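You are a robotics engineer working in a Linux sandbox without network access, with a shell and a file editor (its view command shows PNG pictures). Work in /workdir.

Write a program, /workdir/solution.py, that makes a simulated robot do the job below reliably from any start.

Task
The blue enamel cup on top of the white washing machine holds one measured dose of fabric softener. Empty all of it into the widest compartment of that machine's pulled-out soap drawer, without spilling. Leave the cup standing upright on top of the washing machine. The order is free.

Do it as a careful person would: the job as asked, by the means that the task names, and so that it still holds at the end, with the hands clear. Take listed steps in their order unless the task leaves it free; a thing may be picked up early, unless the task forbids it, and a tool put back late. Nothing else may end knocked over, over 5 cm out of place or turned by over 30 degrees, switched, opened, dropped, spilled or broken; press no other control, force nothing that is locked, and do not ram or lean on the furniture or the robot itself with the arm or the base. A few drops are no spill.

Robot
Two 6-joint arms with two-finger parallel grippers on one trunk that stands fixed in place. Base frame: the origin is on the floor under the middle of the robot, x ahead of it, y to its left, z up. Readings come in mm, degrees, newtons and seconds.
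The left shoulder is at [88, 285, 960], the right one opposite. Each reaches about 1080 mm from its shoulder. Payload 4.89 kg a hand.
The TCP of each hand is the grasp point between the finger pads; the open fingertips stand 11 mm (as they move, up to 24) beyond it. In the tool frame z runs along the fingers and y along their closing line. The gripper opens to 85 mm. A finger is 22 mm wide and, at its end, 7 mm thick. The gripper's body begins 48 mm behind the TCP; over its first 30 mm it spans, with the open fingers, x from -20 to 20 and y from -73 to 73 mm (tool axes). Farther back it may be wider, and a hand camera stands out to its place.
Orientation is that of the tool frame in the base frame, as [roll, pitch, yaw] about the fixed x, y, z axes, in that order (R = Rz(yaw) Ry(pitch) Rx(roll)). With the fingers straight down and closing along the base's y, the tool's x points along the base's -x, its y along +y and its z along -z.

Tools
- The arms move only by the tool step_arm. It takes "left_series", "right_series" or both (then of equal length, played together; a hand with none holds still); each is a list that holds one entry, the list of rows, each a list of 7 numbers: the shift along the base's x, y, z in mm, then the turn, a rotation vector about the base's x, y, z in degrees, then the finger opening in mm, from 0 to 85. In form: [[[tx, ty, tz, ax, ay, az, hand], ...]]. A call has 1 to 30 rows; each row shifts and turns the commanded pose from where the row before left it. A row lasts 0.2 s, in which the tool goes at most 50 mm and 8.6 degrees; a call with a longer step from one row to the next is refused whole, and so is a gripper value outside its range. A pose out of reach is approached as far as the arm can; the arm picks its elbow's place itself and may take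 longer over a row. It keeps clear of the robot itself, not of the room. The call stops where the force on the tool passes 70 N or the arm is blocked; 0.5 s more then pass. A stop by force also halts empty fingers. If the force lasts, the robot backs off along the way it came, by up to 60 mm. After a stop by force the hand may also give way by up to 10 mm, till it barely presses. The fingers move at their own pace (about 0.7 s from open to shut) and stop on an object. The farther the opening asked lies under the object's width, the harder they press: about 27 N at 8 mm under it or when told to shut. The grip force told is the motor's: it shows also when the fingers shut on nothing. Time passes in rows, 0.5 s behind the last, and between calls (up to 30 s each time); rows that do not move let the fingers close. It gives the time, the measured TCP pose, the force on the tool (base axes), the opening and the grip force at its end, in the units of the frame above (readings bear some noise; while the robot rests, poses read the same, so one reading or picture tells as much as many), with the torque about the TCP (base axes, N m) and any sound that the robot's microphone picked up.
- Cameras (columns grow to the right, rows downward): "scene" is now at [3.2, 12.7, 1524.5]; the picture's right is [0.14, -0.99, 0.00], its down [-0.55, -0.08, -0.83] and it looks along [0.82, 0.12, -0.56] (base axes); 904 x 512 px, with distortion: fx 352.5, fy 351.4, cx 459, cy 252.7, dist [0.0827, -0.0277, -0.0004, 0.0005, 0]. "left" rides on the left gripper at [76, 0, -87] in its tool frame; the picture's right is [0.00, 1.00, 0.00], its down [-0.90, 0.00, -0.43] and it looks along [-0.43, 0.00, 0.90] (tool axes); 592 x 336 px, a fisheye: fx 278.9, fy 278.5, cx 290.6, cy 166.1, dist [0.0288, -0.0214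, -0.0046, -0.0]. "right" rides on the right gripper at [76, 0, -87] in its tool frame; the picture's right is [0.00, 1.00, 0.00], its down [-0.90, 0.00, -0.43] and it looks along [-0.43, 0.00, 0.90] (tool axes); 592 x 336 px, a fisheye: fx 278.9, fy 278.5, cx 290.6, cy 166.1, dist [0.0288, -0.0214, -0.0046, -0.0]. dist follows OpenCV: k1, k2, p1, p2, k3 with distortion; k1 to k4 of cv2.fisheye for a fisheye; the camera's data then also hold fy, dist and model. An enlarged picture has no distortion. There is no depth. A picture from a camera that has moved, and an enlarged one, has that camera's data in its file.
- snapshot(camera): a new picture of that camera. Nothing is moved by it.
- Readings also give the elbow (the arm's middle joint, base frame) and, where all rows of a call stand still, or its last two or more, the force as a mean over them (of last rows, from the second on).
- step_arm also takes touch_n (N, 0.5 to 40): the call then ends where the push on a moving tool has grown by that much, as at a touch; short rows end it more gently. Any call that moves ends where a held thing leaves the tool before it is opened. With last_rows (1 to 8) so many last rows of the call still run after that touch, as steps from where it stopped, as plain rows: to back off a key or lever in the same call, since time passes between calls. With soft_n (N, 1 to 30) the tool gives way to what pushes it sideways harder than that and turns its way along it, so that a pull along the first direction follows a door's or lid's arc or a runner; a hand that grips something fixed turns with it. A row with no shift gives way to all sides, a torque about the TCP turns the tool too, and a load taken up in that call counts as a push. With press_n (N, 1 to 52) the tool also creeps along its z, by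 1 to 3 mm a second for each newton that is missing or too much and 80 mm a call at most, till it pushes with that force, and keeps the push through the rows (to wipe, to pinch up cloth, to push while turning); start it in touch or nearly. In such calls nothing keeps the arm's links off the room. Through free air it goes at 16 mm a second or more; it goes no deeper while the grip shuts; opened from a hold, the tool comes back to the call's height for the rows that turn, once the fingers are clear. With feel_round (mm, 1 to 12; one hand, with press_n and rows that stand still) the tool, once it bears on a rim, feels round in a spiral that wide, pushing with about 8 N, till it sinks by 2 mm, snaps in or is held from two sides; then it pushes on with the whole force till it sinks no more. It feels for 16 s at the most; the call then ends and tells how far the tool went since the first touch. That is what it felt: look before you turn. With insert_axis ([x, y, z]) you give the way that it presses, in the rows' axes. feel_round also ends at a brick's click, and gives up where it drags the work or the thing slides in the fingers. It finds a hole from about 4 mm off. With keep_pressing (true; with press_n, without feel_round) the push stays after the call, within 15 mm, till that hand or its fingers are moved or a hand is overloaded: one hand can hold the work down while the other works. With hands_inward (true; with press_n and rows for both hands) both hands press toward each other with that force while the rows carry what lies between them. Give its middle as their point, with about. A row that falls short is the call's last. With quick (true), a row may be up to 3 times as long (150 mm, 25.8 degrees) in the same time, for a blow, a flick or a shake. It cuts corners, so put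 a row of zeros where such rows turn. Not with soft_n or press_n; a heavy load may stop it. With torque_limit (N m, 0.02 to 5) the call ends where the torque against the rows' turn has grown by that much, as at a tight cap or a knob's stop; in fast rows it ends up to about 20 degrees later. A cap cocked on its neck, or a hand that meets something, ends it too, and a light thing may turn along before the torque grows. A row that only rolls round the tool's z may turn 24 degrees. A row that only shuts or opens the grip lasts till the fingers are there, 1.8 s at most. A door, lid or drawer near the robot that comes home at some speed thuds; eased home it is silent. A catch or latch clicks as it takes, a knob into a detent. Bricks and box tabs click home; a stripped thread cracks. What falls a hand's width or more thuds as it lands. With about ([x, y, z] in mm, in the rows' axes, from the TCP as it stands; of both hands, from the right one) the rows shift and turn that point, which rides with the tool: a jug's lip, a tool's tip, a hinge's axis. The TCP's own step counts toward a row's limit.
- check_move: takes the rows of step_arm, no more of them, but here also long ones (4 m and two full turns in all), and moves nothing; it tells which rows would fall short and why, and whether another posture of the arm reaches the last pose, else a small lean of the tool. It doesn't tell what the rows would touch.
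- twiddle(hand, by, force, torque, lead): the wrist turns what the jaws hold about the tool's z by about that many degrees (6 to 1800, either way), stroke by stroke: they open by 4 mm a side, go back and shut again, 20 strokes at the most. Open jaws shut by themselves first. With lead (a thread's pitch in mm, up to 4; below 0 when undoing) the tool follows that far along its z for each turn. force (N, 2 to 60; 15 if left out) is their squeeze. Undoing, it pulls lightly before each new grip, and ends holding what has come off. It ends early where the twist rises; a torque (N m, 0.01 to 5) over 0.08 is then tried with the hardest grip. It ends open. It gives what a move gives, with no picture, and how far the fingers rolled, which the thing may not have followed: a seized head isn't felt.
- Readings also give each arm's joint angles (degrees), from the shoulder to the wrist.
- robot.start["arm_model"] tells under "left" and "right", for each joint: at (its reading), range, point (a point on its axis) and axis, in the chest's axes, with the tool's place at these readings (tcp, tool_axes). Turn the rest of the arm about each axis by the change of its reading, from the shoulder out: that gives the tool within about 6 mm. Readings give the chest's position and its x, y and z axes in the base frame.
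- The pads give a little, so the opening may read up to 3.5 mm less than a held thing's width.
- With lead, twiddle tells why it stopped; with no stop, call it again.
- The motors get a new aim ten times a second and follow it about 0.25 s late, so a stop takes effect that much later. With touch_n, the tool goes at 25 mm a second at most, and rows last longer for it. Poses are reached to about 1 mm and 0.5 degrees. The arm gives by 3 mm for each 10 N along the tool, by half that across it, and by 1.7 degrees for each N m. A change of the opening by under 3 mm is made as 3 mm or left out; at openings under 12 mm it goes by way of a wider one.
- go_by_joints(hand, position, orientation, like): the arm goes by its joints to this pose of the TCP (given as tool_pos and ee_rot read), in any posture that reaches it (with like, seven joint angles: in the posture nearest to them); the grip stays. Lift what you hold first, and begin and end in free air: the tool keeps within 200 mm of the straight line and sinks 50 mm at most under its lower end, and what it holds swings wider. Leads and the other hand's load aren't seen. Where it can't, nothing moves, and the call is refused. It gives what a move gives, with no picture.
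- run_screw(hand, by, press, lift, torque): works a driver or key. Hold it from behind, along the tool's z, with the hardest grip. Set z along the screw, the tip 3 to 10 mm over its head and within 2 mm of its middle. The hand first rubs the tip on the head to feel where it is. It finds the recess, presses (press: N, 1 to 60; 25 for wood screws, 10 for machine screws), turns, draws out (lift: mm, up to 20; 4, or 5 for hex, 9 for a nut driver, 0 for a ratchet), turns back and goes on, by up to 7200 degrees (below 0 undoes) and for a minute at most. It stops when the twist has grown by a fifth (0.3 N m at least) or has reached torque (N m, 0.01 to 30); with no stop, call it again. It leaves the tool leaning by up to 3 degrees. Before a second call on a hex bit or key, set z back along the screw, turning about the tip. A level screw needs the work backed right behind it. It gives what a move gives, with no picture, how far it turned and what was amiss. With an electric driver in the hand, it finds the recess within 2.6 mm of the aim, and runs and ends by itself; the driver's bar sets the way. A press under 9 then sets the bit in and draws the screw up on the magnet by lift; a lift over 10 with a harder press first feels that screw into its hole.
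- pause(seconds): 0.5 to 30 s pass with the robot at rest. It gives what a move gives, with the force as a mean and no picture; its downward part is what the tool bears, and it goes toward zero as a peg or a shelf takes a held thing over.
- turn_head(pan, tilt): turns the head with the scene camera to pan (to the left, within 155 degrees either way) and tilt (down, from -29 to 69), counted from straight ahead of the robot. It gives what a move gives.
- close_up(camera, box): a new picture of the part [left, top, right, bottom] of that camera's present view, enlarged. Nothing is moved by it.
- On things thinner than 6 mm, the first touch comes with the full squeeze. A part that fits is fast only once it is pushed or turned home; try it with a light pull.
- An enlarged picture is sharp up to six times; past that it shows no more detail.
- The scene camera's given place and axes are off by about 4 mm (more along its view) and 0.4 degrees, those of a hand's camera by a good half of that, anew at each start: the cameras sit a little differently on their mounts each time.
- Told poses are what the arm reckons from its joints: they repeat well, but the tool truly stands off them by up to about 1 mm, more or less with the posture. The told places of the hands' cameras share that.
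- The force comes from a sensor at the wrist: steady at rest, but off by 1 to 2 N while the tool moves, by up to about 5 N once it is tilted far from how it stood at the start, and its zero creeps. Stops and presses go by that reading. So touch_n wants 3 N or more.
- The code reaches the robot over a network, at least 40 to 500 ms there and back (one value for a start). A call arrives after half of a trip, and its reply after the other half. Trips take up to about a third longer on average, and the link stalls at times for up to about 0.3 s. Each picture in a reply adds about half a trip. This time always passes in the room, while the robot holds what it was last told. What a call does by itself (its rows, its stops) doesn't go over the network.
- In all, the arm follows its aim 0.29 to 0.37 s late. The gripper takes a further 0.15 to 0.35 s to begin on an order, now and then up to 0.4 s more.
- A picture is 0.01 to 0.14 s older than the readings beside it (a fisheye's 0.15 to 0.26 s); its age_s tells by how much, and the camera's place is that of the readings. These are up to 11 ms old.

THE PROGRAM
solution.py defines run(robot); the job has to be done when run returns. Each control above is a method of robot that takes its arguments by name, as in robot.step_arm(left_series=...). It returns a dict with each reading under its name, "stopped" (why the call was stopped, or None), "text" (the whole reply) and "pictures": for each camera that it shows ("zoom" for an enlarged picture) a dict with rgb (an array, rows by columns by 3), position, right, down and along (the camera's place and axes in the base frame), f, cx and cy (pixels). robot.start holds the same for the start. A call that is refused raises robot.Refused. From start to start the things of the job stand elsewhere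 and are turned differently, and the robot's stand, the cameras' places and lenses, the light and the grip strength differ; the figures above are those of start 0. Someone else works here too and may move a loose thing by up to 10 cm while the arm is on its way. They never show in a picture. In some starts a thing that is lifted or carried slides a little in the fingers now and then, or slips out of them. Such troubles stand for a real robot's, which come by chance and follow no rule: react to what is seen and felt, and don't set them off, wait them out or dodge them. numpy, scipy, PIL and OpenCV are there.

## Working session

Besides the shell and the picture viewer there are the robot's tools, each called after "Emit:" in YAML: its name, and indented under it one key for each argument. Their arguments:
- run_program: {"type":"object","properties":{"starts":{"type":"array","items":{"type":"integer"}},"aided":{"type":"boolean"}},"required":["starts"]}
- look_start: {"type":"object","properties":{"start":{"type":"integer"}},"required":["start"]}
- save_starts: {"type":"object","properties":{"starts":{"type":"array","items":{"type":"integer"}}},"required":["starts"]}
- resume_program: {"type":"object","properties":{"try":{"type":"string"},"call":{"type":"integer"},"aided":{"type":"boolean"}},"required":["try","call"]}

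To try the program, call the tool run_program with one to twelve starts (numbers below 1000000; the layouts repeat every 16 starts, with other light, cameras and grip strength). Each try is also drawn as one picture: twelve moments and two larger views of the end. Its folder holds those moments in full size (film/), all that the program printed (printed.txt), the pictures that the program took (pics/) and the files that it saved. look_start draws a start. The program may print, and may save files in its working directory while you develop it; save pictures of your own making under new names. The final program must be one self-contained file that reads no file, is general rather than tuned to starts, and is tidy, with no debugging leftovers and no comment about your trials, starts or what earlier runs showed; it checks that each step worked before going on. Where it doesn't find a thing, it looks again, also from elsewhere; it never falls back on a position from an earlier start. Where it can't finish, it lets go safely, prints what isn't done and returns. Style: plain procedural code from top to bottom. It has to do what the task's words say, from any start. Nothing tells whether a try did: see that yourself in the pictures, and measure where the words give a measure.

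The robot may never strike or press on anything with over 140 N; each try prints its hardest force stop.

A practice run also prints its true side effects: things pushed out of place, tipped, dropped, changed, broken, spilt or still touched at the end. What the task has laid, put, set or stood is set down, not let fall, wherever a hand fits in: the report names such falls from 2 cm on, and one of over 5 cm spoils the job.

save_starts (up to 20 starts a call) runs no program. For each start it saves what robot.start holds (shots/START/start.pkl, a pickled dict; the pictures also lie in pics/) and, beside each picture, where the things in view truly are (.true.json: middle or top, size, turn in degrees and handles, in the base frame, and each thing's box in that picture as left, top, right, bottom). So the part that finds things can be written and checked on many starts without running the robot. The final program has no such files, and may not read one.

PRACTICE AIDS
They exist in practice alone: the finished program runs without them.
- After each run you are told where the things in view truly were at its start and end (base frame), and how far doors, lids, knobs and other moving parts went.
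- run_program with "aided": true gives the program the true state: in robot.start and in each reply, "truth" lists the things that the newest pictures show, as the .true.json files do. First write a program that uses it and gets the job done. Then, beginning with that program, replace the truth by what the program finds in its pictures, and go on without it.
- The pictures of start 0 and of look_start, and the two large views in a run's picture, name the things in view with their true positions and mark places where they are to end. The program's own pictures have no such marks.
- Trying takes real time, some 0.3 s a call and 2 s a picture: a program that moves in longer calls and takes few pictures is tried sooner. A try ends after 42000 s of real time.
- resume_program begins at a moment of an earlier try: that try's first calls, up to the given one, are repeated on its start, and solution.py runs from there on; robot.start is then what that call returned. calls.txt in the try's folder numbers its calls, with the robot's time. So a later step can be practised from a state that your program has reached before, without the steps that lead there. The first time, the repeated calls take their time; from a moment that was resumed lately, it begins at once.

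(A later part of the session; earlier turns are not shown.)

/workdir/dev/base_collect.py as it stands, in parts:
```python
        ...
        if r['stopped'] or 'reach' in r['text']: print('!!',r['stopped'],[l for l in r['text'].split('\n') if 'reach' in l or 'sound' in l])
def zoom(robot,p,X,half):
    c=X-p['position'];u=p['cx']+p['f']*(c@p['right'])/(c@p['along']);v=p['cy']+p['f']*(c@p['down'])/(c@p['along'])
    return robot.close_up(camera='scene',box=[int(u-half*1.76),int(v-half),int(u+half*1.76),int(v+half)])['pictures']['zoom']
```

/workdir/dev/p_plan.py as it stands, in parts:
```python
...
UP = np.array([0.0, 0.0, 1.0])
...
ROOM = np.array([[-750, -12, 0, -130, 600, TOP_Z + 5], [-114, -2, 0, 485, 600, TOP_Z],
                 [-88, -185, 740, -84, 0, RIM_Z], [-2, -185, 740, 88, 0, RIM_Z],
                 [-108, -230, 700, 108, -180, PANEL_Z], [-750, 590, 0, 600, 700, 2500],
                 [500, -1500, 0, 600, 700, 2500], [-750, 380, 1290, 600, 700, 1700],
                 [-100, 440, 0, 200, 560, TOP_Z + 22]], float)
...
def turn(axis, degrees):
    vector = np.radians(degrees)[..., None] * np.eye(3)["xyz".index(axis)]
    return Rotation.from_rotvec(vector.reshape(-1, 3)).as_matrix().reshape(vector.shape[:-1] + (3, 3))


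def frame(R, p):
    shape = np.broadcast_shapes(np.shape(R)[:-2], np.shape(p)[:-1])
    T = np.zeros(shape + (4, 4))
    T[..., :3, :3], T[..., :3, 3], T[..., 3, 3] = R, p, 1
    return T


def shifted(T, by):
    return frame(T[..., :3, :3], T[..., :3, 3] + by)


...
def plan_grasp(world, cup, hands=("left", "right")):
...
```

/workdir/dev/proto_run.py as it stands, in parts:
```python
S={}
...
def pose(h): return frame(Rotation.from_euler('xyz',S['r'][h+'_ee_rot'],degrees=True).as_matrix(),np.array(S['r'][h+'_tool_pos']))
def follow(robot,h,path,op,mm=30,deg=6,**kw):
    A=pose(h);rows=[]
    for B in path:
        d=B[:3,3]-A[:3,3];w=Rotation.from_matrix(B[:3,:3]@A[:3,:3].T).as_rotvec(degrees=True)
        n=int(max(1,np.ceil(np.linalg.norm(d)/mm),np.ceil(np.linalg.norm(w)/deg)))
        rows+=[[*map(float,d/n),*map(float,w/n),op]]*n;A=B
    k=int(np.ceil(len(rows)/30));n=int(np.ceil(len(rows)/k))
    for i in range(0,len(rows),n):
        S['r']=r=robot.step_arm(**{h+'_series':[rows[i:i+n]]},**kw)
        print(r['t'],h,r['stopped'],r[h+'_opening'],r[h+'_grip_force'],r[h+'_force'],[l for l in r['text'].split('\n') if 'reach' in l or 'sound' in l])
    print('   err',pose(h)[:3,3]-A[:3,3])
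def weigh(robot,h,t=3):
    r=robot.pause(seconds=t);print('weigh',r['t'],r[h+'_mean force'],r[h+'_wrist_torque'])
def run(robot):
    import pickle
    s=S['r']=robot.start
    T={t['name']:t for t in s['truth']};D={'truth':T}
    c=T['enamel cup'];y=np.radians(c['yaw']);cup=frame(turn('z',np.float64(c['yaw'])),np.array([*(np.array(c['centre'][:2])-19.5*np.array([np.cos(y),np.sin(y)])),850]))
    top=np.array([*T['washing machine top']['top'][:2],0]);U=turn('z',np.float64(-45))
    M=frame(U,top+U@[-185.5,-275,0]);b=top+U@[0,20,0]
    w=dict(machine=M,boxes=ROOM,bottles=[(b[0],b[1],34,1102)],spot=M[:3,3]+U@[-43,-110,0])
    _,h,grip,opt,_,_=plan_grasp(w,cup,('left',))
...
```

View /workdir/pics/a.png

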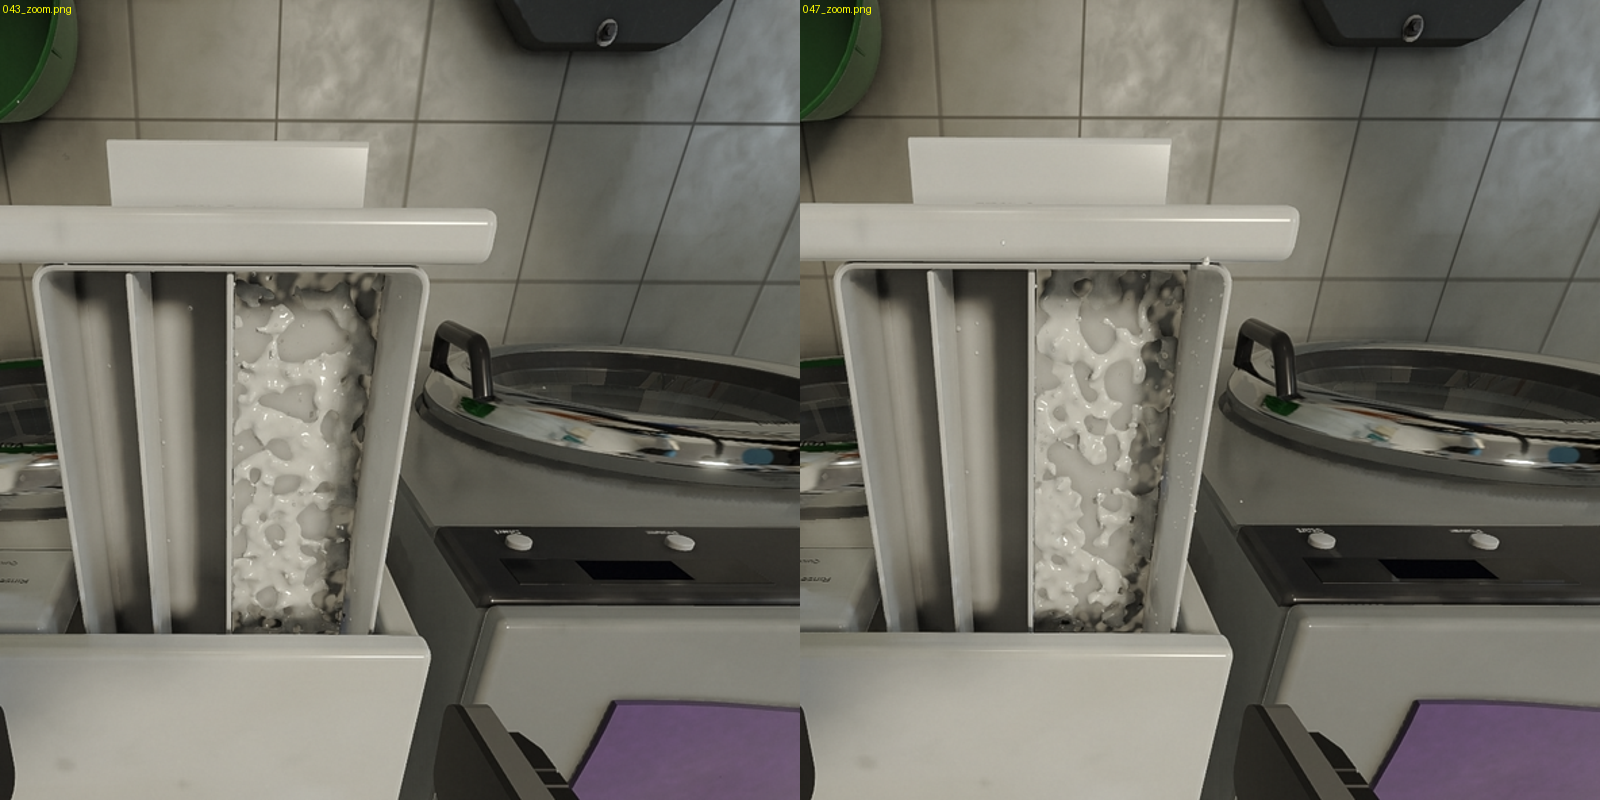

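```bash
cd /workdir; python3 - <<'EOF'
s=open('/workdir/dev/proto_run.py').read()
head=s[:s.index('def run(robot)')].replace("print(r['t']","0 and print(r['t']").replace("print('   err'","0 and print('   err'")
open('/workdir/dev/collect_run.py','w').write(head+'''
def zoom(robot,p,X,half):
    c=X-p['position'];u=p['cx']+p['f']*(c@p['right'])/(c@p['along']);v=p['cy']+p['f']*(c@p['down'])/(c@p['along'])
    return robot.close_up(camera='scene',box=[int(u-half*1.76),int(v-half),int(u+half*1.76),int(v+half)])['pictures']['zoom']
def run(robot):
    import pickle
    s=S['r']=robot.start
    T={t['name']:t for t in s['truth']};D={'truth':T}
    c=T['enamel cup'];y=np.radians(c['yaw']);cup=frame(turn('z',np.float64(c['yaw'])),np.array([*(np.array(c['centre'][:2])-19.5*np.array([np.cos(y),np.sin(y)])),850]))
    top=np.array([*T['washing machine top']['top'][:2],0]);U=turn('z',np.float64(-45))
    M=frame(U,top+U@[-185.5,-275,0]);b=top+U@[0,20,0]
    w=dict(machine=M,boxes=ROOM,bottles=[(b[0],b[1],34,1102)],spot=M[:3,3]+U@[-43,-110,0])
    _,h,grip,opt,_,_=plan_grasp(w,cup,('left',))
    def look(name,box=None):
        r=robot.snapshot(camera=h);D[name]=r['pictures'][h];D[name+'_tool']=pose(h);D[name+'_truth']=r['truth']
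        if box: D[name+'_zoom']=robot.close_up(camera=h,box=box)['pictures']['zoom']
    down=turn('y',np.float64(180))
    follow(robot,'left',[frame(down,np.array([400,480,1200.]))],85,mm=40)
    follow(robot,'right',[frame(down,np.array([380,-380,1200.]))],85,mm=40)
    robot.turn_head(pan=5,tilt=38)
    r=robot.snapshot(camera='scene');D['scene']=p=r['pictures']['scene'];D['scene_truth']=r['truth']
    r=robot.close_up(camera='scene',box=[226,100,678,356]);D['wide']=r['pictures']['zoom'];D['wide_truth']=r['truth']
    D['cup']=zoom(robot,p,cup[:3,3]+40*UP,43)
    survey=frame(turn('z',np.float64(30))@turn('y',np.float64(172)),M[:3,3]+U@[0,-115,1040])
    follow(robot,h,[survey],85,mm=40)
    look('drawer',[150,0,440,200])
    G=cup@grip;z=G[:3,2]
    follow(robot,h,[shifted(G,-110*z+60*UP),shifted(G,-110*z)],85)
    look('far',[150,10,440,300])
    follow(robot,h,[shifted(G,-55*z)],85,mm=12)
    look('near',[140,0,450,300])
    t=[t for t in D['near_truth'] if t['name']=='enamel cup'][0]
    if np.linalg.norm(np.array(t['centre'])-c['centre'])<1.5:
        follow(robot,h,[G],85,mm=8,touch_n=5)
        look('at')
    else: print('MOVED',t)
    pickle.dump(D,open('data.pkl','wb'))
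''')
EOF
cat dev/p_plan.py dev/collect_run.py > solution.py
```

```text
(no output)
```

Emit:
run_program:
  starts: [32,33,34,36,38,39,42,44,45,46]
  aided: true

```text
start 32: the program ran to its end; ended at 25 s after 17 calls; force stops 0; side effects: none; picture: runs/010_start32/film.png
truly, at the start (base frame, mm): enamel cup middle [1050.0, 299.0, 890.0], turned -125.0 degrees; washing machine soap drawer middle [737.0, -33.0, 770.0], slid to 200.0 (shut 0.0, open 200.0); washing machine top top [1149.0, 117.0, 850.0], turned -45.0 degrees; tumble dryer program dial middle [481.0, 347.0, 776.0], turned to 0.0 degrees (shut 0.0, open 315.0); tumble dryer power button middle [597.0, 243.0, 760.0], slid to -0.0 (shut 0.0, open 2.0); face cloth middle [546.0, 587.0, 853.0], its own corners [[364.0, 573.0, 853.0], [553.0, 409.0, 853.0], [720.0, 598.0, 853.0], [532.0, 762.0, 853.0]], 100% lying open; tumble dryer start button middle [671.0, 169.0, 760.0], slid to -0.0 (shut 0.0, open 2.0); tumble dryer water tank middle [410.0, 535.0, 768.0], slid to 0.0 (shut 0.0, open 200.0); wool scarf middle [801.0, 448.0, 853.0], its own corners [[577.0, 347.0, 853.0], [687.0, 233.0, 853.0], [1017.0, 550.0, 853.0], [908.0, 664.0, 853.0]], 100% lying open
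truly, at the end (base frame, mm): enamel cup middle [1050.0, 299.0, 890.0], turned -125.0 degrees; washing machine soap drawer middle [737.0, -33.0, 770.0], slid to 200.0 (shut 0.0, open 200.0); washing machine top top [1149.0, 117.0, 850.0], turned -45.0 degrees; laundry tablet middle [1232.0, 315.0, 863.0], turned -45.0 degrees; plastic dish middle [1230.0, 311.0, 857.0], turned -45.0 degrees; laundry tablet middle [1284.0, 257.0, 863.0], turned -45.0 degrees; softener bottle middle [1225.0, 122.0, 975.0], turned -45.0 degrees; washer isolator switch middle [1263.0, 415.0, 1092.0], turned to 8.0 degrees (shut -8.0, open 8.0); wool scarf middle [801.0, 448.0, 853.0], its own corners [[577.0, 347.0, 853.0], [687.0, 233.0, 853.0], [1017.0, 550.0, 853.0], [908.0, 664.0, 853.0]], 100% lying open; washing machine tap middle [1390.0, 188.0, 1040.0], turned to 0.0 degrees (shut 0.0, open 90.0); washing machine program dial middle [941.0, -84.0, 776.0], turned to 0.0 degrees (shut 0.0, open 315.0); tumble dryer start button middle [671.0, 169.0, 760.0], slid to -0.0 (shut 0.0, open 2.0)
truly, parts that move: washing machine soap drawer slides from 0 (shut) to 200 (open) mm: 200 at the start, 200 to 200 on the way, 200 at the end; tumble dryer program dial turns from 0 (shut) to 315 (open) degrees: 0 at the start, 0 to 0 on the way, 0 at the end; tumble dryer power button slides from 0 (shut) to 2 (open) mm: -0 at the start, -0 to -0 on the way, -0 at the end; tumble dryer start button slides from 0 (shut) to 2 (open) mm: -0 at the start, -0 to -0 on the way, -0 at the end; tumble dryer water tank slides from 0 (shut) to 200 (open) mm: 0 at the start, 0 to 0 on the way, 0 at the end; washing machine program dial turns from 0 (shut) to 315 (open) degrees: 0 at the start, 0 to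 0 on the way, 0 at the end; washing machine power button slides from 0 (shut) to 2 (open) mm: -0 at the start, -0 to -0 on the way, -0 at the end; washer isolator switch turns from -8 (shut) to 8 (open) degrees: 8 at the start, 8 to 8 on the way, 8 at the end

start 33: the program ran to its end; ended at 31 s after 17 calls; force stops 0; side effects: none; picture: runs/010_start33/film.png
truly, at the start (base frame, mm): enamel cup middle [968.0, 217.0, 890.0], turned -166.0 degrees; washing machine soap drawer middle [701.0, 2.0, 770.0], slid to 200.0 (shut 0.0, open 200.0); washing machine top top [1114.0, 152.0, 850.0], turned -45.0 degrees; wool scarf middle [765.0, 483.0, 853.0], its own corners [[542.0, 382.0, 853.0], [652.0, 268.0, 853.0], [982.0, 585.0, 853.0], [872.0, 699.0, 853.0]], 100% lying open; tumble dryer power button middle [561.0, 278.0, 760.0], slid to -0.0 (shut 0.0, open 2.0); tumble dryer start button middle [635.0, 204.0, 760.0], slid to -0.0 (shut 0.0, open 2.0); face cloth middle [511.0, 622.0, 853.0], its own corners [[329.0, 608.0, 853.0], [517.0, 445.0, 853.0], [685.0, 634.0, 853.0], [496.0, 797.0, 853.0]], 100% lying open; tumble dryer program dial middle [446.0, 382.0, 776.0], turned to 0.0 degrees (shut 0.0, open 315.0); stain soak bottle middle [878.0, 544.0, 1460.0], turned -46.0 degrees
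truly, at the end (base frame, mm): enamel cup middle [968.0, 217.0, 890.0], turned -166.0 degrees; washing machine soap drawer middle [701.0, 2.0, 770.0], slid to 200.0 (shut 0.0, open 200.0); washing machine top top [1114.0, 152.0, 850.0], turned -45.0 degrees; softener bottle middle [1093.0, 173.0, 975.0], turned -45.0 degrees; laundry tablet middle [1138.0, 403.0, 863.0], turned -45.0 degrees; plastic dish middle [1195.0, 346.0, 857.0], turned -45.0 degrees; laundry tablet middle [1196.0, 351.0, 863.0], turned -45.0 degrees; laundry tablet middle [1249.0, 293.0, 863.0], turned -45.0 degrees; washing machine program dial middle [906.0, -49.0, 776.0], turned to 0.0 degrees (shut 0.0, open 315.0); wool scarf middle [765.0, 483.0, 853.0], its own corners [[542.0, 382.0, 853.0], [652.0, 268.0, 853.0], [982.0, 585.0, 853.0], [872.0, 699.0, 853.0]], 100% lying open; spray bottle middle [1337.0, 133.0, 985.0], turned -45.0 degrees; spray bottle trigger middle [1312.0, 159.0, 1075.0], turned to -0.0 degrees (shut 0.0, open 20.0); washer isolator switch middle [1228.0, 450.0, 1092.0], turned to 8.0 degrees (shut -8.0, open 8.0); tumble dryer start button middle [635.0, 204.0, 760.0], slid to -0.0 (shut 0.0, open 2.0); washing machine tap middle [1354.0, 223.0, 1040.0], turned to 0.0 degrees (shut 0.0, open 90.0); hand towel middle [670.0, -702.0, 1094.0], its own corners [[763.0, -595.0, 977.0], [565.0, -782.0, 981.0], [580.0, -803.0, 978.0], [778.0, -617.0, 982.0]], 15% lying open
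truly, parts that move: washing machine soap drawer slides from 0 (shut) to 200 (open) mm: 200 at the start, 200 to 200 on the way, 200 at the end; tumble dryer power button slides from 0 (shut) to 2 (open) mm: -0 at the start, -0 to -0 on the way, -0 at the end; tumble dryer start button slides from 0 (shut) to 2 (open) mm: -0 at the start, -0 to -0 on the way, -0 at the end; tumble dryer program dial turns from 0 (shut) to 315 (open) degrees: 0 at the start, 0 to 0 on the way, 0 at the end; tumble dryer water tank slides from 0 (shut) to 200 (open) mm: 0 at the start, 0 to 0 on the way, 0 at the end; washing machine program dial turns from 0 (shut) to 315 (open) degrees: 0 at the start, 0 to 0 on the way, 0 at the end; washer isolator switch turns from -8 (shut) to 8 (open) degrees: 8 at the start, 8 to 8 on the way, 8 at the end; spray bottle trigger turns from 0 (shut) to 20 (open) degrees: -0 at the start, -0 to -0 on the way, -0 at the end

start 34: the program ran to its end; ended at 26 s after 17 calls; force stops 0; side effects: none; picture: runs/010_start34/film.png
truly, at the start (base frame, mm): enamel cup middle [837.0, 115.0, 890.0], turned 90.0 degrees; washing machine soap drawer middle [666.0, 37.0, 770.0], slid to 200.0 (shut 0.0, open 200.0); washing machine top top [1078.0, 187.0, 850.0], turned -45.0 degrees; tumble dryer program dial middle [411.0, 418.0, 776.0], turned to 0.0 degrees (shut 0.0, open 315.0); tumble dryer power button middle [526.0, 314.0, 760.0], slid to -0.0 (shut 0.0, open 2.0)
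truly, at the end (base frame, mm): enamel cup middle [837.0, 115.0, 890.0], turned 90.0 degrees; washing machine soap drawer middle [666.0, 37.0, 770.0], slid to 200.0 (shut 0.0, open 200.0); washing machine top top [1078.0, 187.0, 850.0], turned -45.0 degrees; washing machine program dial middle [870.0, -14.0, 776.0], turned to 0.0 degrees (shut 0.0, open 315.0); softener bottle middle [1030.0, 235.0, 975.0], turned -45.0 degrees; tumble dryer start button middle [600.0, 239.0, 760.0], slid to -0.0 (shut 0.0, open 2.0); hand towel middle [635.0, -667.0, 1094.0], its own corners [[728.0, -560.0, 977.0], [530.0, -747.0, 981.0], [545.0, -768.0, 978.0], [743.0, -582.0, 982.0]], 15% lying open; tumble dryer power button middle [526.0, 314.0, 760.0], slid to -0.0 (shut 0.0, open 2.0); plastic dish middle [1160.0, 382.0, 857.0], turned -45.0 degrees; wool scarf middle [730.0, 518.0, 853.0], its own corners [[507.0, 418.0, 853.0], [617.0, 304.0, 853.0], [947.0, 620.0, 853.0], [837.0, 735.0, 853.0]], 100% lying open; laundry tablet middle [1213.0, 328.0, 863.0], turned -45.0 degrees
truly, parts that move: washing machine soap drawer slides from 0 (shut) to 200 (open) mm: 200 at the start, 200 to 200 on the way, 200 at the end; tumble dryer program dial turns from 0 (shut) to 315 (open) degrees: 0 at the start, 0 to 0 on the way, 0 at the end; tumble dryer power button slides from 0 (shut) to 2 (open) mm: -0 at the start, -0 to -0 on the way, -0 at the end; washing machine program dial turns from 0 (shut) to 315 (open) degrees: 0 at the start, 0 to 0 on the way, 0 at the end; tumble dryer start button slides from 0 (shut) to 2 (open) mm: -0 at the start, -0 to -0 on the way, -0 at the end; washing machine power button slides from 0 (shut) to 2 (open) mm: -0 at the start, -0 to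 -0 on the way, -0 at the end

start 36: the program ran to its end; ended at 20 s after 17 calls; force stops 0; side effects: none; picture: runs/010_start36/film.png
truly, at the start (base frame, mm): enamel cup middle [941.0, 179.0, 890.0], turned 32.0 degrees; washing machine soap drawer middle [772.0, 2.0, 770.0], slid to 200.0 (shut 0.0, open 200.0); washing machine top top [1184.0, 152.0, 850.0], turned -45.0 degrees; wool scarf middle [836.0, 483.0, 853.0], its own corners [[613.0, 382.0, 853.0], [723.0, 268.0, 853.0], [1053.0, 585.0, 853.0], [943.0, 699.0, 853.0]], 100% lying open; face cloth middle [582.0, 622.0, 853.0], its own corners [[400.0, 608.0, 853.0], [588.0, 445.0, 853.0], [755.0, 634.0, 853.0], [567.0, 797.0, 853.0]], 100% lying open; tumble dryer program dial middle [517.0, 382.0, 776.0], turned to 0.0 degrees (shut 0.0, open 315.0); tumble dryer power button middle [632.0, 278.0, 760.0], slid to -0.0 (shut 0.0, open 2.0); tumble dryer start button middle [706.0, 204.0, 760.0], slid to -0.0 (shut 0.0, open 2.0); tumble dryer water tank middle [445.0, 570.0, 768.0], slid to 0.0 (shut 0.0, open 200.0)
truly, at the end (base frame, mm): enamel cup middle [941.0, 179.0, 890.0], turned 32.0 degrees; washing machine soap drawer middle [772.0, 2.0, 770.0], slid to 200.0 (shut 0.0, open 200.0); washing machine top top [1184.0, 152.0, 850.0], turned -45.0 degrees; softener bottle middle [1159.0, 177.0, 975.0], turned -45.0 degrees; washing machine program dial middle [976.0, -49.0, 776.0], turned to 0.0 degrees (shut 0.0, open 315.0); tumble dryer start button middle [706.0, 204.0, 760.0], slid to -0.0 (shut 0.0, open 2.0); wool scarf middle [836.0, 483.0, 853.0], its own corners [[613.0, 382.0, 853.0], [723.0, 268.0, 853.0], [1053.0, 585.0, 853.0], [943.0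, 699.0, 853.0]], 100% lying open; tumble dryer power button middle [632.0, 278.0, 760.0], slid to -0.0 (shut 0.0, open 2.0); laundry tablet middle [1209.0, 403.0, 863.0], turned -45.0 degrees; plastic dish middle [1266.0, 346.0, 857.0], turned -45.0 degrees; laundry tablet middle [1267.0, 351.0, 863.0], turned -45.0 degrees; laundry tablet middle [1319.0, 293.0, 863.0], turned -45.0 degrees
truly, parts that move: washing machine soap drawer slides from 0 (shut) to 200 (open) mm: 200 at the start, 200 to 200 on the way, 200 at the end; tumble dryer program dial turns from 0 (shut) to 315 (open) degrees: 0 at the start, 0 to 0 on the way, 0 at the end; tumble dryer power button slides from 0 (shut) to 2 (open) mm: -0 at the start, -0 to -0 on the way, -0 at the end; tumble dryer start button slides from 0 (shut) to 2 (open) mm: -0 at the start, -0 to -0 on the way, -0 at the end; tumble dryer water tank slides from 0 (shut) to 200 (open) mm: 0 at the start, 0 to 0 on the way, 0 at the end; washing machine program dial turns from 0 (shut) to 315 (open) degrees: 0 at the start, 0 to 0 on the way, 0 at the end; washing machine power button slides from 0 (shut) to 2 (open) mm: -0 at the start, -0 to -0 on the way, -0 at the end

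start 38: the program ran to its end; ended at 24 s after 17 calls; force stops 0; side effects: none; picture: runs/010_start38/film.png
truly, at the start (base frame, mm): enamel cup middle [995.0, 174.0, 890.0], turned -56.0 degrees; washing machine soap drawer middle [701.0, 2.0, 770.0], slid to 200.0 (shut 0.0, open 200.0); washing machine top top [1114.0, 152.0, 850.0], turned -45.0 degrees; wool scarf middle [765.0, 483.0, 853.0], its own corners [[542.0, 382.0, 853.0], [652.0, 268.0, 853.0], [982.0, 585.0, 853.0], [872.0, 699.0, 853.0]], 100% lying open; tumble dryer power button middle [561.0, 278.0, 760.0], slid to -0.0 (shut 0.0, open 2.0); tumble dryer program dial middle [446.0, 382.0, 776.0], turned to 0.0 degrees (shut 0.0, open 315.0)
truly, at the end (base frame, mm): enamel cup middle [995.0, 174.0, 890.0], turned -56.0 degrees; washing machine soap drawer middle [701.0, 2.0, 770.0], slid to 200.0 (shut 0.0, open 200.0); softener bottle middle [1110.0, 78.0, 975.0], turned -45.0 degrees; laundry tablet middle [1138.0, 403.0, 863.0], turned -45.0 degrees; plastic dish middle [1195.0, 346.0, 857.0], turned -45.0 degrees; laundry tablet middle [1196.0, 351.0, 863.0], turned -45.0 degrees; washing machine program dial middle [906.0, -49.0, 776.0], turned to 0.0 degrees (shut 0.0, open 315.0); laundry tablet middle [1249.0, 293.0, 863.0], turned -45.0 degrees; wool scarf middle [765.0, 483.0, 853.0], its own corners [[542.0, 382.0, 853.0], [652.0, 268.0, 853.0], [982.0, 585.0, 853.0], [872.0, 699.0, 853.0]], 100% lying open; tumble dryer start button middle [635.0, 204.0, 760.0], slid to -0.0 (shut 0.0, open 2.0); washing machine tap middle [1354.0, 223.0, 1040.0], turned to 0.0 degrees (shut 0.0, open 90.0); washer isolator switch middle [1228.0, 450.0,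 1092.0], turned to 8.0 degrees (shut -8.0, open 8.0); spray bottle trigger middle [1328.0, 65.0, 1075.0], turned to -0.0 degrees (shut 0.0, open 20.0); spray bottle middle [1354.0, 39.0, 985.0], turned -45.0 degrees; hand towel middle [670.0, -702.0, 1094.0], its own corners [[763.0, -595.0, 977.0], [565.0, -782.0, 981.0], [580.0, -803.0, 978.0], [778.0, -617.0, 982.0]], 15% lying open
truly, parts that move: washing machine soap drawer slides from 0 (shut) to 200 (open) mm: 200 at the start, 200 to 200 on the way, 200 at the end; tumble dryer power button slides from 0 (shut) to 2 (open) mm: -0 at the start, -0 to -0 on the way, -0 at the end; tumble dryer program dial turns from 0 (shut) to 315 (open) degrees: 0 at the start, 0 to 0 on the way, 0 at the end; tumble dryer water tank slides from 0 (shut) to 200 (open) mm: 0 at the start, 0 to 0 on the way, 0 at the end; washing machine program dial turns from 0 (shut) to 315 (open) degrees: 0 at the start, 0 to 0 on the way, 0 at the end; tumble dryer start button slides from 0 (shut) to 2 (open) mm: -0 at the start, -0 to -0 on the way, -0 at the end; washer isolator switch turns from -8 (shut) to 8 (open) degrees: 8 at the start, 8 to 8 on the way, 8 at the end; washing machine power button slides from 0 (shut) to 2 (open) mm: -0 at the start, -0 to -0 on the way, -0 at the end

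start 39: the program ran to its end; ended at 26 s after 17 calls; force stops 0; side effects: none; picture: runs/010_start39/film.png
truly, at the start (base frame, mm): enamel cup middle [1013.0, 280.0, 890.0], turned 101.0 degrees; washing machine soap drawer middle [772.0, 2.0, 770.0], slid to 200.0 (shut 0.0, open 200.0); washing machine top top [1184.0, 152.0, 850.0], turned -45.0 degrees; tumble dryer program dial middle [517.0, 382.0, 776.0], turned to 0.0 degrees (shut 0.0, open 315.0); face cloth middle [582.0, 622.0, 853.0], its own corners [[400.0, 608.0, 853.0], [588.0, 445.0, 853.0], [755.0, 634.0, 853.0], [567.0, 797.0, 853.0]], 100% lying open
truly, at the end (base frame, mm): enamel cup middle [1013.0, 280.0, 890.0], turned 101.0 degrees; washing machine soap drawer middle [772.0, 2.0, 770.0], slid to 200.0 (shut 0.0, open 200.0); washing machine top top [1184.0, 152.0, 850.0], turned -45.0 degrees; laundry tablet middle [1209.0, 403.0, 863.0], turned -45.0 degrees; plastic dish middle [1266.0, 346.0, 857.0], turned -45.0 degrees; laundry tablet middle [1267.0, 351.0, 863.0], turned -45.0 degrees; softener bottle middle [1286.0, 182.0, 975.0], turned -45.0 degrees; wool scarf middle [836.0, 483.0, 853.0], its own corners [[613.0, 382.0, 853.0], [723.0, 268.0, 853.0], [1053.0, 585.0, 853.0], [943.0, 699.0, 853.0]], 100% lying open; laundry tablet middle [1319.0, 293.0, 863.0], turned -45.0 degrees; washing machine program dial middle [976.0, -49.0, 776.0], turned to 0.0 degrees (shut 0.0, open 315.0); tumble dryer start button middle [706.0, 204.0, 760.0], slid to -0.0 (shut 0.0, open 2.0); washer isolator switch middle [1299.0, 450.0, 1092.0], turned to 8.0 degrees (shut -8.0, open 8.0); tumble dryer power button middle [632.0, 278.0, 760.0], slid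 to -0.0 (shut 0.0, open 2.0); washing machine tap middle [1425.0, 223.0, 1040.0], turned to 0.0 degrees (shut 0.0, open 90.0)
truly, parts that move: washing machine soap drawer slides from 0 (shut) to 200 (open) mm: 200 at the start, 200 to 200 on the way, 200 at the end; tumble dryer program dial turns from 0 (shut) to 315 (open) degrees: 0 at the start, 0 to 0 on the way, 0 at the end; tumble dryer water tank slides from 0 (shut) to 200 (open) mm: 0 at the start, 0 to 0 on the way, 0 at the end; washing machine program dial turns from 0 (shut) to 315 (open) degrees: 0 at the start, 0 to 0 on the way, 0 at the end; tumble dryer start button slides from 0 (shut) to 2 (open) mm: -0 at the start, -0 to -0 on the way, -0 at the end; tumble dryer power button slides from 0 (shut) to 2 (open) mm: -0 at the start, -0 to -0 on the way, -0 at the end; washing machine power button slides from 0 (shut) to 2 (open) mm: -0 at the start, -0 to -0 on the way, -0 at the end; washer isolator switch turns from -8 (shut) to 8 (open) degrees: 8 at the start, 8 to 8 on the way, 8 at the end

start 42: the program ran to its end; ended at 29 s after 17 calls; force stops 0; side effects: none; picture: runs/010_start42/film.png
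truly, at the start (base frame, mm): enamel cup middle [988.0, -24.0, 890.0], turned 149.0 degrees; washing machine soap drawer middle [701.0, 2.0, 770.0], slid to 200.0 (shut 0.0, open 200.0); washing machine top top [1114.0, 152.0, 850.0], turned -45.0 degrees; tumble dryer power button middle [561.0, 278.0, 760.0], slid to -0.0 (shut 0.0, open 2.0); tumble dryer start button middle [635.0, 204.0, 760.0], slid to -0.0 (shut 0.0, open 2.0); tumble dryer program dial middle [446.0, 382.0, 776.0], turned to 0.0 degrees (shut 0.0, open 315.0)
truly, at the end (base frame, mm): enamel cup middle [988.0, -24.0, 890.0], turned 149.0 degrees; washing machine soap drawer middle [701.0, 2.0, 770.0], slid to 200.0 (shut 0.0, open 200.0); washing machine top top [1114.0, 152.0, 850.0], turned -45.0 degrees; washing machine program dial middle [906.0, -49.0, 776.0], turned to 0.0 degrees (shut 0.0, open 315.0); washing machine power button middle [1021.0, -153.0, 760.0], slid to -0.0 (shut 0.0, open 2.0); softener bottle middle [1112.0, 154.0, 975.0], turned -45.0 degrees; washing machine start button middle [1095.0, -227.0, 760.0], slid to -0.0 (shut 0.0, open 2.0); spray bottle middle [1355.0, 116.0, 985.0], turned -45.0 degrees; spray bottle trigger middle [1329.0, 142.0, 1075.0], turned to -0.0 degrees (shut 0.0, open 20.0); laundry tablet middle [1249.0, 293.0, 863.0], turned -45.0 degrees; plastic dish middle [1195.0, 346.0, 857.0], turned -45.0 degrees; laundry tablet middle [1196.0, 351.0, 863.0], turned -45.0 degrees; hand towel middle [670.0, -702.0, 1094.0], its own corners [[763.0, -595.0, 977.0], [565.0, -782.0, 981.0], [580.0, -803.0, 978.0], [778.0, -617.0, 982.0]], 15% lying open
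truly, parts that move: washing machine soap drawer slides from 0 (shut) to 200 (open) mm: 200 at the start, 200 to 200 on the way, 200 at the end; tumble dryer power button slides from 0 (shut) to 2 (open) mm: -0 at the start, -0 to -0 on the way, -0 at the end; tumble dryer start button slides from 0 (shut) to 2 (open) mm: -0 at the start, -0 to -0 on the way, -0 at the end; tumble dryer program dial turns from 0 (shut) to 315 (open) degrees: 0 at the start, 0 to 0 on the way, 0 at the end; tumble dryer water tank slides from 0 (shut) to 200 (open) mm: 0 at the start, 0 to 0 on the way, 0 at the end; washing machine program dial turns from 0 (shut) to 315 (open) degrees: 0 at the start, 0 to 0 on the way, 0 at the end; washing machine power button slides from 0 (shut) to 2 (open) mm: -0 at the start, -0 to -0 on the way, -0 at the end; washing machine start button slides from 0 (shut) to 2 (open) mm: -0 at the start, -0 to -0 on the way, -0 at the end

start 44: the program ran to its end; ended at 27 s after 17 calls; force stops 0; side effects: none; picture: runs/010_start44/film.png
truly, at the start (base frame, mm): enamel cup middle [1025.0, 91.0, 890.0], turned 97.0 degrees; washing machine soap drawer middle [701.0, 2.0, 770.0], slid to 200.0 (shut 0.0, open 200.0); washing machine top top [1114.0, 152.0, 850.0], turned -45.0 degrees; wool scarf middle [765.0, 483.0, 853.0], its own corners [[542.0, 382.0, 853.0], [652.0, 268.0, 853.0], [982.0, 585.0, 853.0], [872.0, 699.0, 853.0]], 100% lying open; face cloth middle [511.0, 622.0, 853.0], its own corners [[329.0, 608.0, 853.0], [517.0, 445.0, 853.0], [685.0, 634.0, 853.0], [496.0, 797.0, 853.0]], 100% lying open; stain soak bottle middle [878.0, 544.0, 1460.0], turned -46.0 degrees; tumble dryer program dial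 middle [446.0, 382.0, 776.0], turned to 0.0 degrees (shut 0.0, open 315.0); tumble dryer power button middle [561.0, 278.0, 760.0], slid to -0.0 (shut 0.0, open 2.0); wool wash bottle middle [715.0, 707.0, 1470.0], turned -41.0 degrees; tumble dryer start button middle [635.0, 204.0, 760.0], slid to -0.0 (shut 0.0, open 2.0)
truly, at the end (base frame, mm): enamel cup middle [1025.0, 91.0, 890.0], turned 97.0 degrees; washing machine soap drawer middle [701.0, 2.0, 770.0], slid to 200.0 (shut 0.0, open 200.0); washing machine top top [1114.0, 152.0, 850.0], turned -45.0 degrees; softener bottle middle [1193.0, 161.0, 975.0], turned -45.0 degrees; washing machine program dial middle [906.0, -49.0, 776.0], turned to 0.0 degrees (shut 0.0, open 315.0); plastic dish middle [1195.0, 346.0, 857.0], turned -45.0 degrees; laundry tablet middle [1196.0, 351.0, 863.0], turned -45.0 degrees; washing machine tap middle [1354.0, 223.0, 1040.0], turned to 0.0 degrees (shut 0.0, open 90.0); spray bottle middle [1436.0, 122.0, 985.0], turned -45.0 degrees; spray bottle trigger middle [1411.0, 148.0, 1075.0], turned to -0.0 degrees (shut 0.0, open 20.0); tumble dryer start button middle [635.0, 204.0, 760.0], slid to -0.0 (shut 0.0, open 2.0); hand towel middle [670.0, -702.0, 1094.0], its own corners [[763.0, -595.0, 977.0], [565.0, -782.0, 981.0], [580.0, -803.0, 978.0], [778.0, -617.0, 982.0]], 15% lying open
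truly, parts that move: washing machine soap drawer slides from 0 (shut) to 200 (open) mm: 200 at the start, 200 to 200 on the way, 200 at the end; tumble dryer program dial turns from 0 (shut) to 315 (open) degrees: 0 at the start, 0 to 0 on the way, 0 at the end; tumble dryer power button slides from 0 (shut) to 2 (open) mm: -0 at the start, -0 to -0 on the way, -0 at the end; tumble dryer start button slides from 0 (shut) to 2 (open) mm: -0 at the start, -0 to -0 on the way, -0 at the end; tumble dryer water tank slides from 0 (shut) to 200 (open) mm: 0 at the start, 0 to 0 on the way, 0 at the end; washing machine program dial turns from 0 (shut) to 315 (open) degrees: 0 at the start, 0 to 0 on the way, 0 at the end; washing machine power button slides from 0 (shut) to 2 (open) mm: -0 at the start, -0 to -0 on the way, -0 at the end; washing machine tap turns from 0 (shut) to 90 (open) degrees: 0 at the start, 0 to 0 on the way, 0 at the end

start 45: the program ran to its end; ended at 25 s after 17 calls; force stops 0; side effects: none; picture: runs/010_start45/film.png
truly, at the start (base frame, mm): enamel cup middle [992.0, -8.0, 890.0], turned 26.0 degrees; washing machine soap drawer middle [701.0, 2.0, 770.0], slid to 200.0 (shut 0.0, open 200.0); washing machine top top [1114.0, 152.0, 850.0], turned -45.0 degrees; tumble dryer program dial middle [446.0, 382.0, 776.0], turned to 0.0 degrees (shut 0.0, open 315.0)
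truly, at the end (base frame, mm): enamel cup middle [992.0, -8.0, 890.0], turned 26.0 degrees; washing machine soap drawer middle [701.0, 2.0, 770.0], slid to 200.0 (shut 0.0, open 200.0); washing machine top top [1114.0, 152.0, 850.0], turned -45.0 degrees; washing machine program dial middle [906.0, -49.0, 776.0], turned to 0.0 degrees (shut 0.0, open 315.0); washing machine power button middle [1021.0, -153.0, 760.0], slid to -0.0 (shut 0.0, open 2.0); washing machine start button middle [1095.0, -227.0, 760.0], slid to -0.0 (shut 0.0, open 2.0); softener bottle middle [1218.0, 185.0, 975.0], turned -45.0 degrees; laundry tablet middle [1249.0, 293.0, 863.0], turned -45.0 degrees; plastic dish middle [1195.0, 346.0, 857.0], turned -45.0 degrees; laundry tablet middle [1196.0, 351.0, 863.0], turned -45.0 degrees; hand towel middle [670.0, -702.0, 1094.0], its own corners [[763.0, -595.0, 977.0], [565.0, -782.0, 981.0], [580.0, -803.0, 978.0], [778.0, -617.0, 982.0]], 15% lying open
truly, parts that move: washing machine soap drawer slides from 0 (shut) to 200 (open) mm: 200 at the start, 200 to 200 on the way, 200 at the end; tumble dryer program dial turns from 0 (shut) to 315 (open) degrees: 0 at the start, 0 to 0 on the way, 0 at the end; tumble dryer water tank slides from 0 (shut) to 200 (open) mm: 0 at the start, 0 to 0 on the way, 0 at the end; washing machine program dial turns from 0 (shut) to 315 (open) degrees: 0 at the start, 0 to 0 on the way, 0 at the end; tumble dryer start button slides from 0 (shut) to 2 (open) mm: -0 at the start, -0 to -0 on the way, -0 at the end; tumble dryer power button slides from 0 (shut) to 2 (open) mm: -0 at the start, -0 to -0 on the way, -0 at the end; washing machine power button slides from 0 (shut) to 2 (open) mm: -0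 at the start, -0 to -0 on the way, -0 at the end; washing machine start button slides from 0 (shut) to 2 (open) mm: -0 at the start, -0 to -0 on the way, -0 at the end

start 46: the program ran to its end; ended at 23 s after 17 calls; force stops 0; side effects: none; picture: runs/010_start46/film.png
truly, at the start (base frame, mm): enamel cup middle [1050.0, 276.0, 890.0], turned -6.0 degrees; washing machine soap drawer middle [701.0, 2.0, 770.0], slid to 200.0 (shut 0.0, open 200.0); washing machine top top [1114.0, 152.0, 850.0], turned -45.0 degrees; tumble dryer program dial middle [446.0, 382.0, 776.0], turned to 0.0 degrees (shut 0.0, open 315.0); face cloth middle [511.0, 622.0, 853.0], its own corners [[329.0, 608.0, 853.0], [517.0, 445.0, 853.0], [685.0, 634.0, 853.0], [496.0, 797.0, 853.0]], 100% lying open; tumble dryer power button middle [561.0, 278.0, 760.0], slid to -0.0 (shut 0.0, open 2.0)
truly, at the end (base frame, mm): enamel cup middle [1050.0, 276.0, 890.0], turned -6.0 degrees; washing machine soap drawer middle [701.0, 2.0, 770.0], slid to 200.0 (shut 0.0, open 200.0); washing machine top top [1114.0, 152.0, 850.0], turned -45.0 degrees; softener bottle middle [1121.0, 145.0, 975.0], turned -45.0 degrees; laundry tablet middle [1138.0, 403.0, 863.0], turned -45.0 degrees; laundry tablet middle [1196.0, 351.0, 863.0], turned -45.0 degrees; plastic dish middle [1195.0, 346.0, 857.0], turned -45.0 degrees; laundry tablet middle [1249.0, 293.0, 863.0], turned -45.0 degrees; washer isolator switch middle [1228.0, 450.0, 1092.0], turned to 8.0 degrees (shut -8.0, open 8.0); wool scarf middle [765.0, 483.0, 853.0], its own corners [[542.0, 382.0, 853.0], [652.0, 268.0, 853.0], [982.0, 585.0, 853.0], [872.0, 699.0, 853.0]], 100% lying open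; washing machine tap middle [1354.0, 223.0, 1040.0], turned to 0.0 degrees (shut 0.0, open 90.0); washing machine program dial middle [906.0, -49.0, 776.0], turned to 0.0 degrees (shut 0.0, open 315.0); spray bottle trigger middle [1338.0, 132.0, 1075.0], turned to -0.0 degrees (shut 0.0, open 20.0); spray bottle middle [1364.0, 106.0, 985.0], turned -45.0 degrees; tumble dryer start button middle [635.0, 204.0, 760.0], slid to -0.0 (shut 0.0, open 2.0); hand towel middle [670.0, -702.0, 1094.0], its own corners [[763.0, -595.0, 977.0], [565.0, -782.0, 981.0], [580.0, -803.0, 978.0], [778.0, -617.0, 982.0]], 15% lying open
truly, parts that move: washing machine soap drawer slides from 0 (shut) to 200 (open) mm: 200 at the start, 200 to 200 on the way, 200 at the end; tumble dryer program dial turns from 0 (shut) to 315 (open) degrees: 0 at the start, 0 to 0 on the way, 0 at the end; tumble dryer power button slides from 0 (shut) to 2 (open) mm: -0 at the start, -0 to -0 on the way, -0 at the end; tumble dryer water tank slides from 0 (shut) to 200 (open) mm: 0 at the start, 0 to 0 on the way, 0 at the end; washing machine program dial turns from 0 (shut) to 315 (open) degrees: 0 at the start, 0 to 0 on the way, 0 at the end; tumble dryer start button slides from 0 (shut) to 2 (open) mm: -0 at the start, -0 to -0 on the way, -0 at the end; washer isolator switch turns from -8 (shut) to 8 (open) degrees: 8 at the start, 8 to 8 on the way, 8 at the end; washing machine tap turns from 0 (shut) to 90 (open) degrees: 0 at the start, 0 to 0 on the way, 0 at the end
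```

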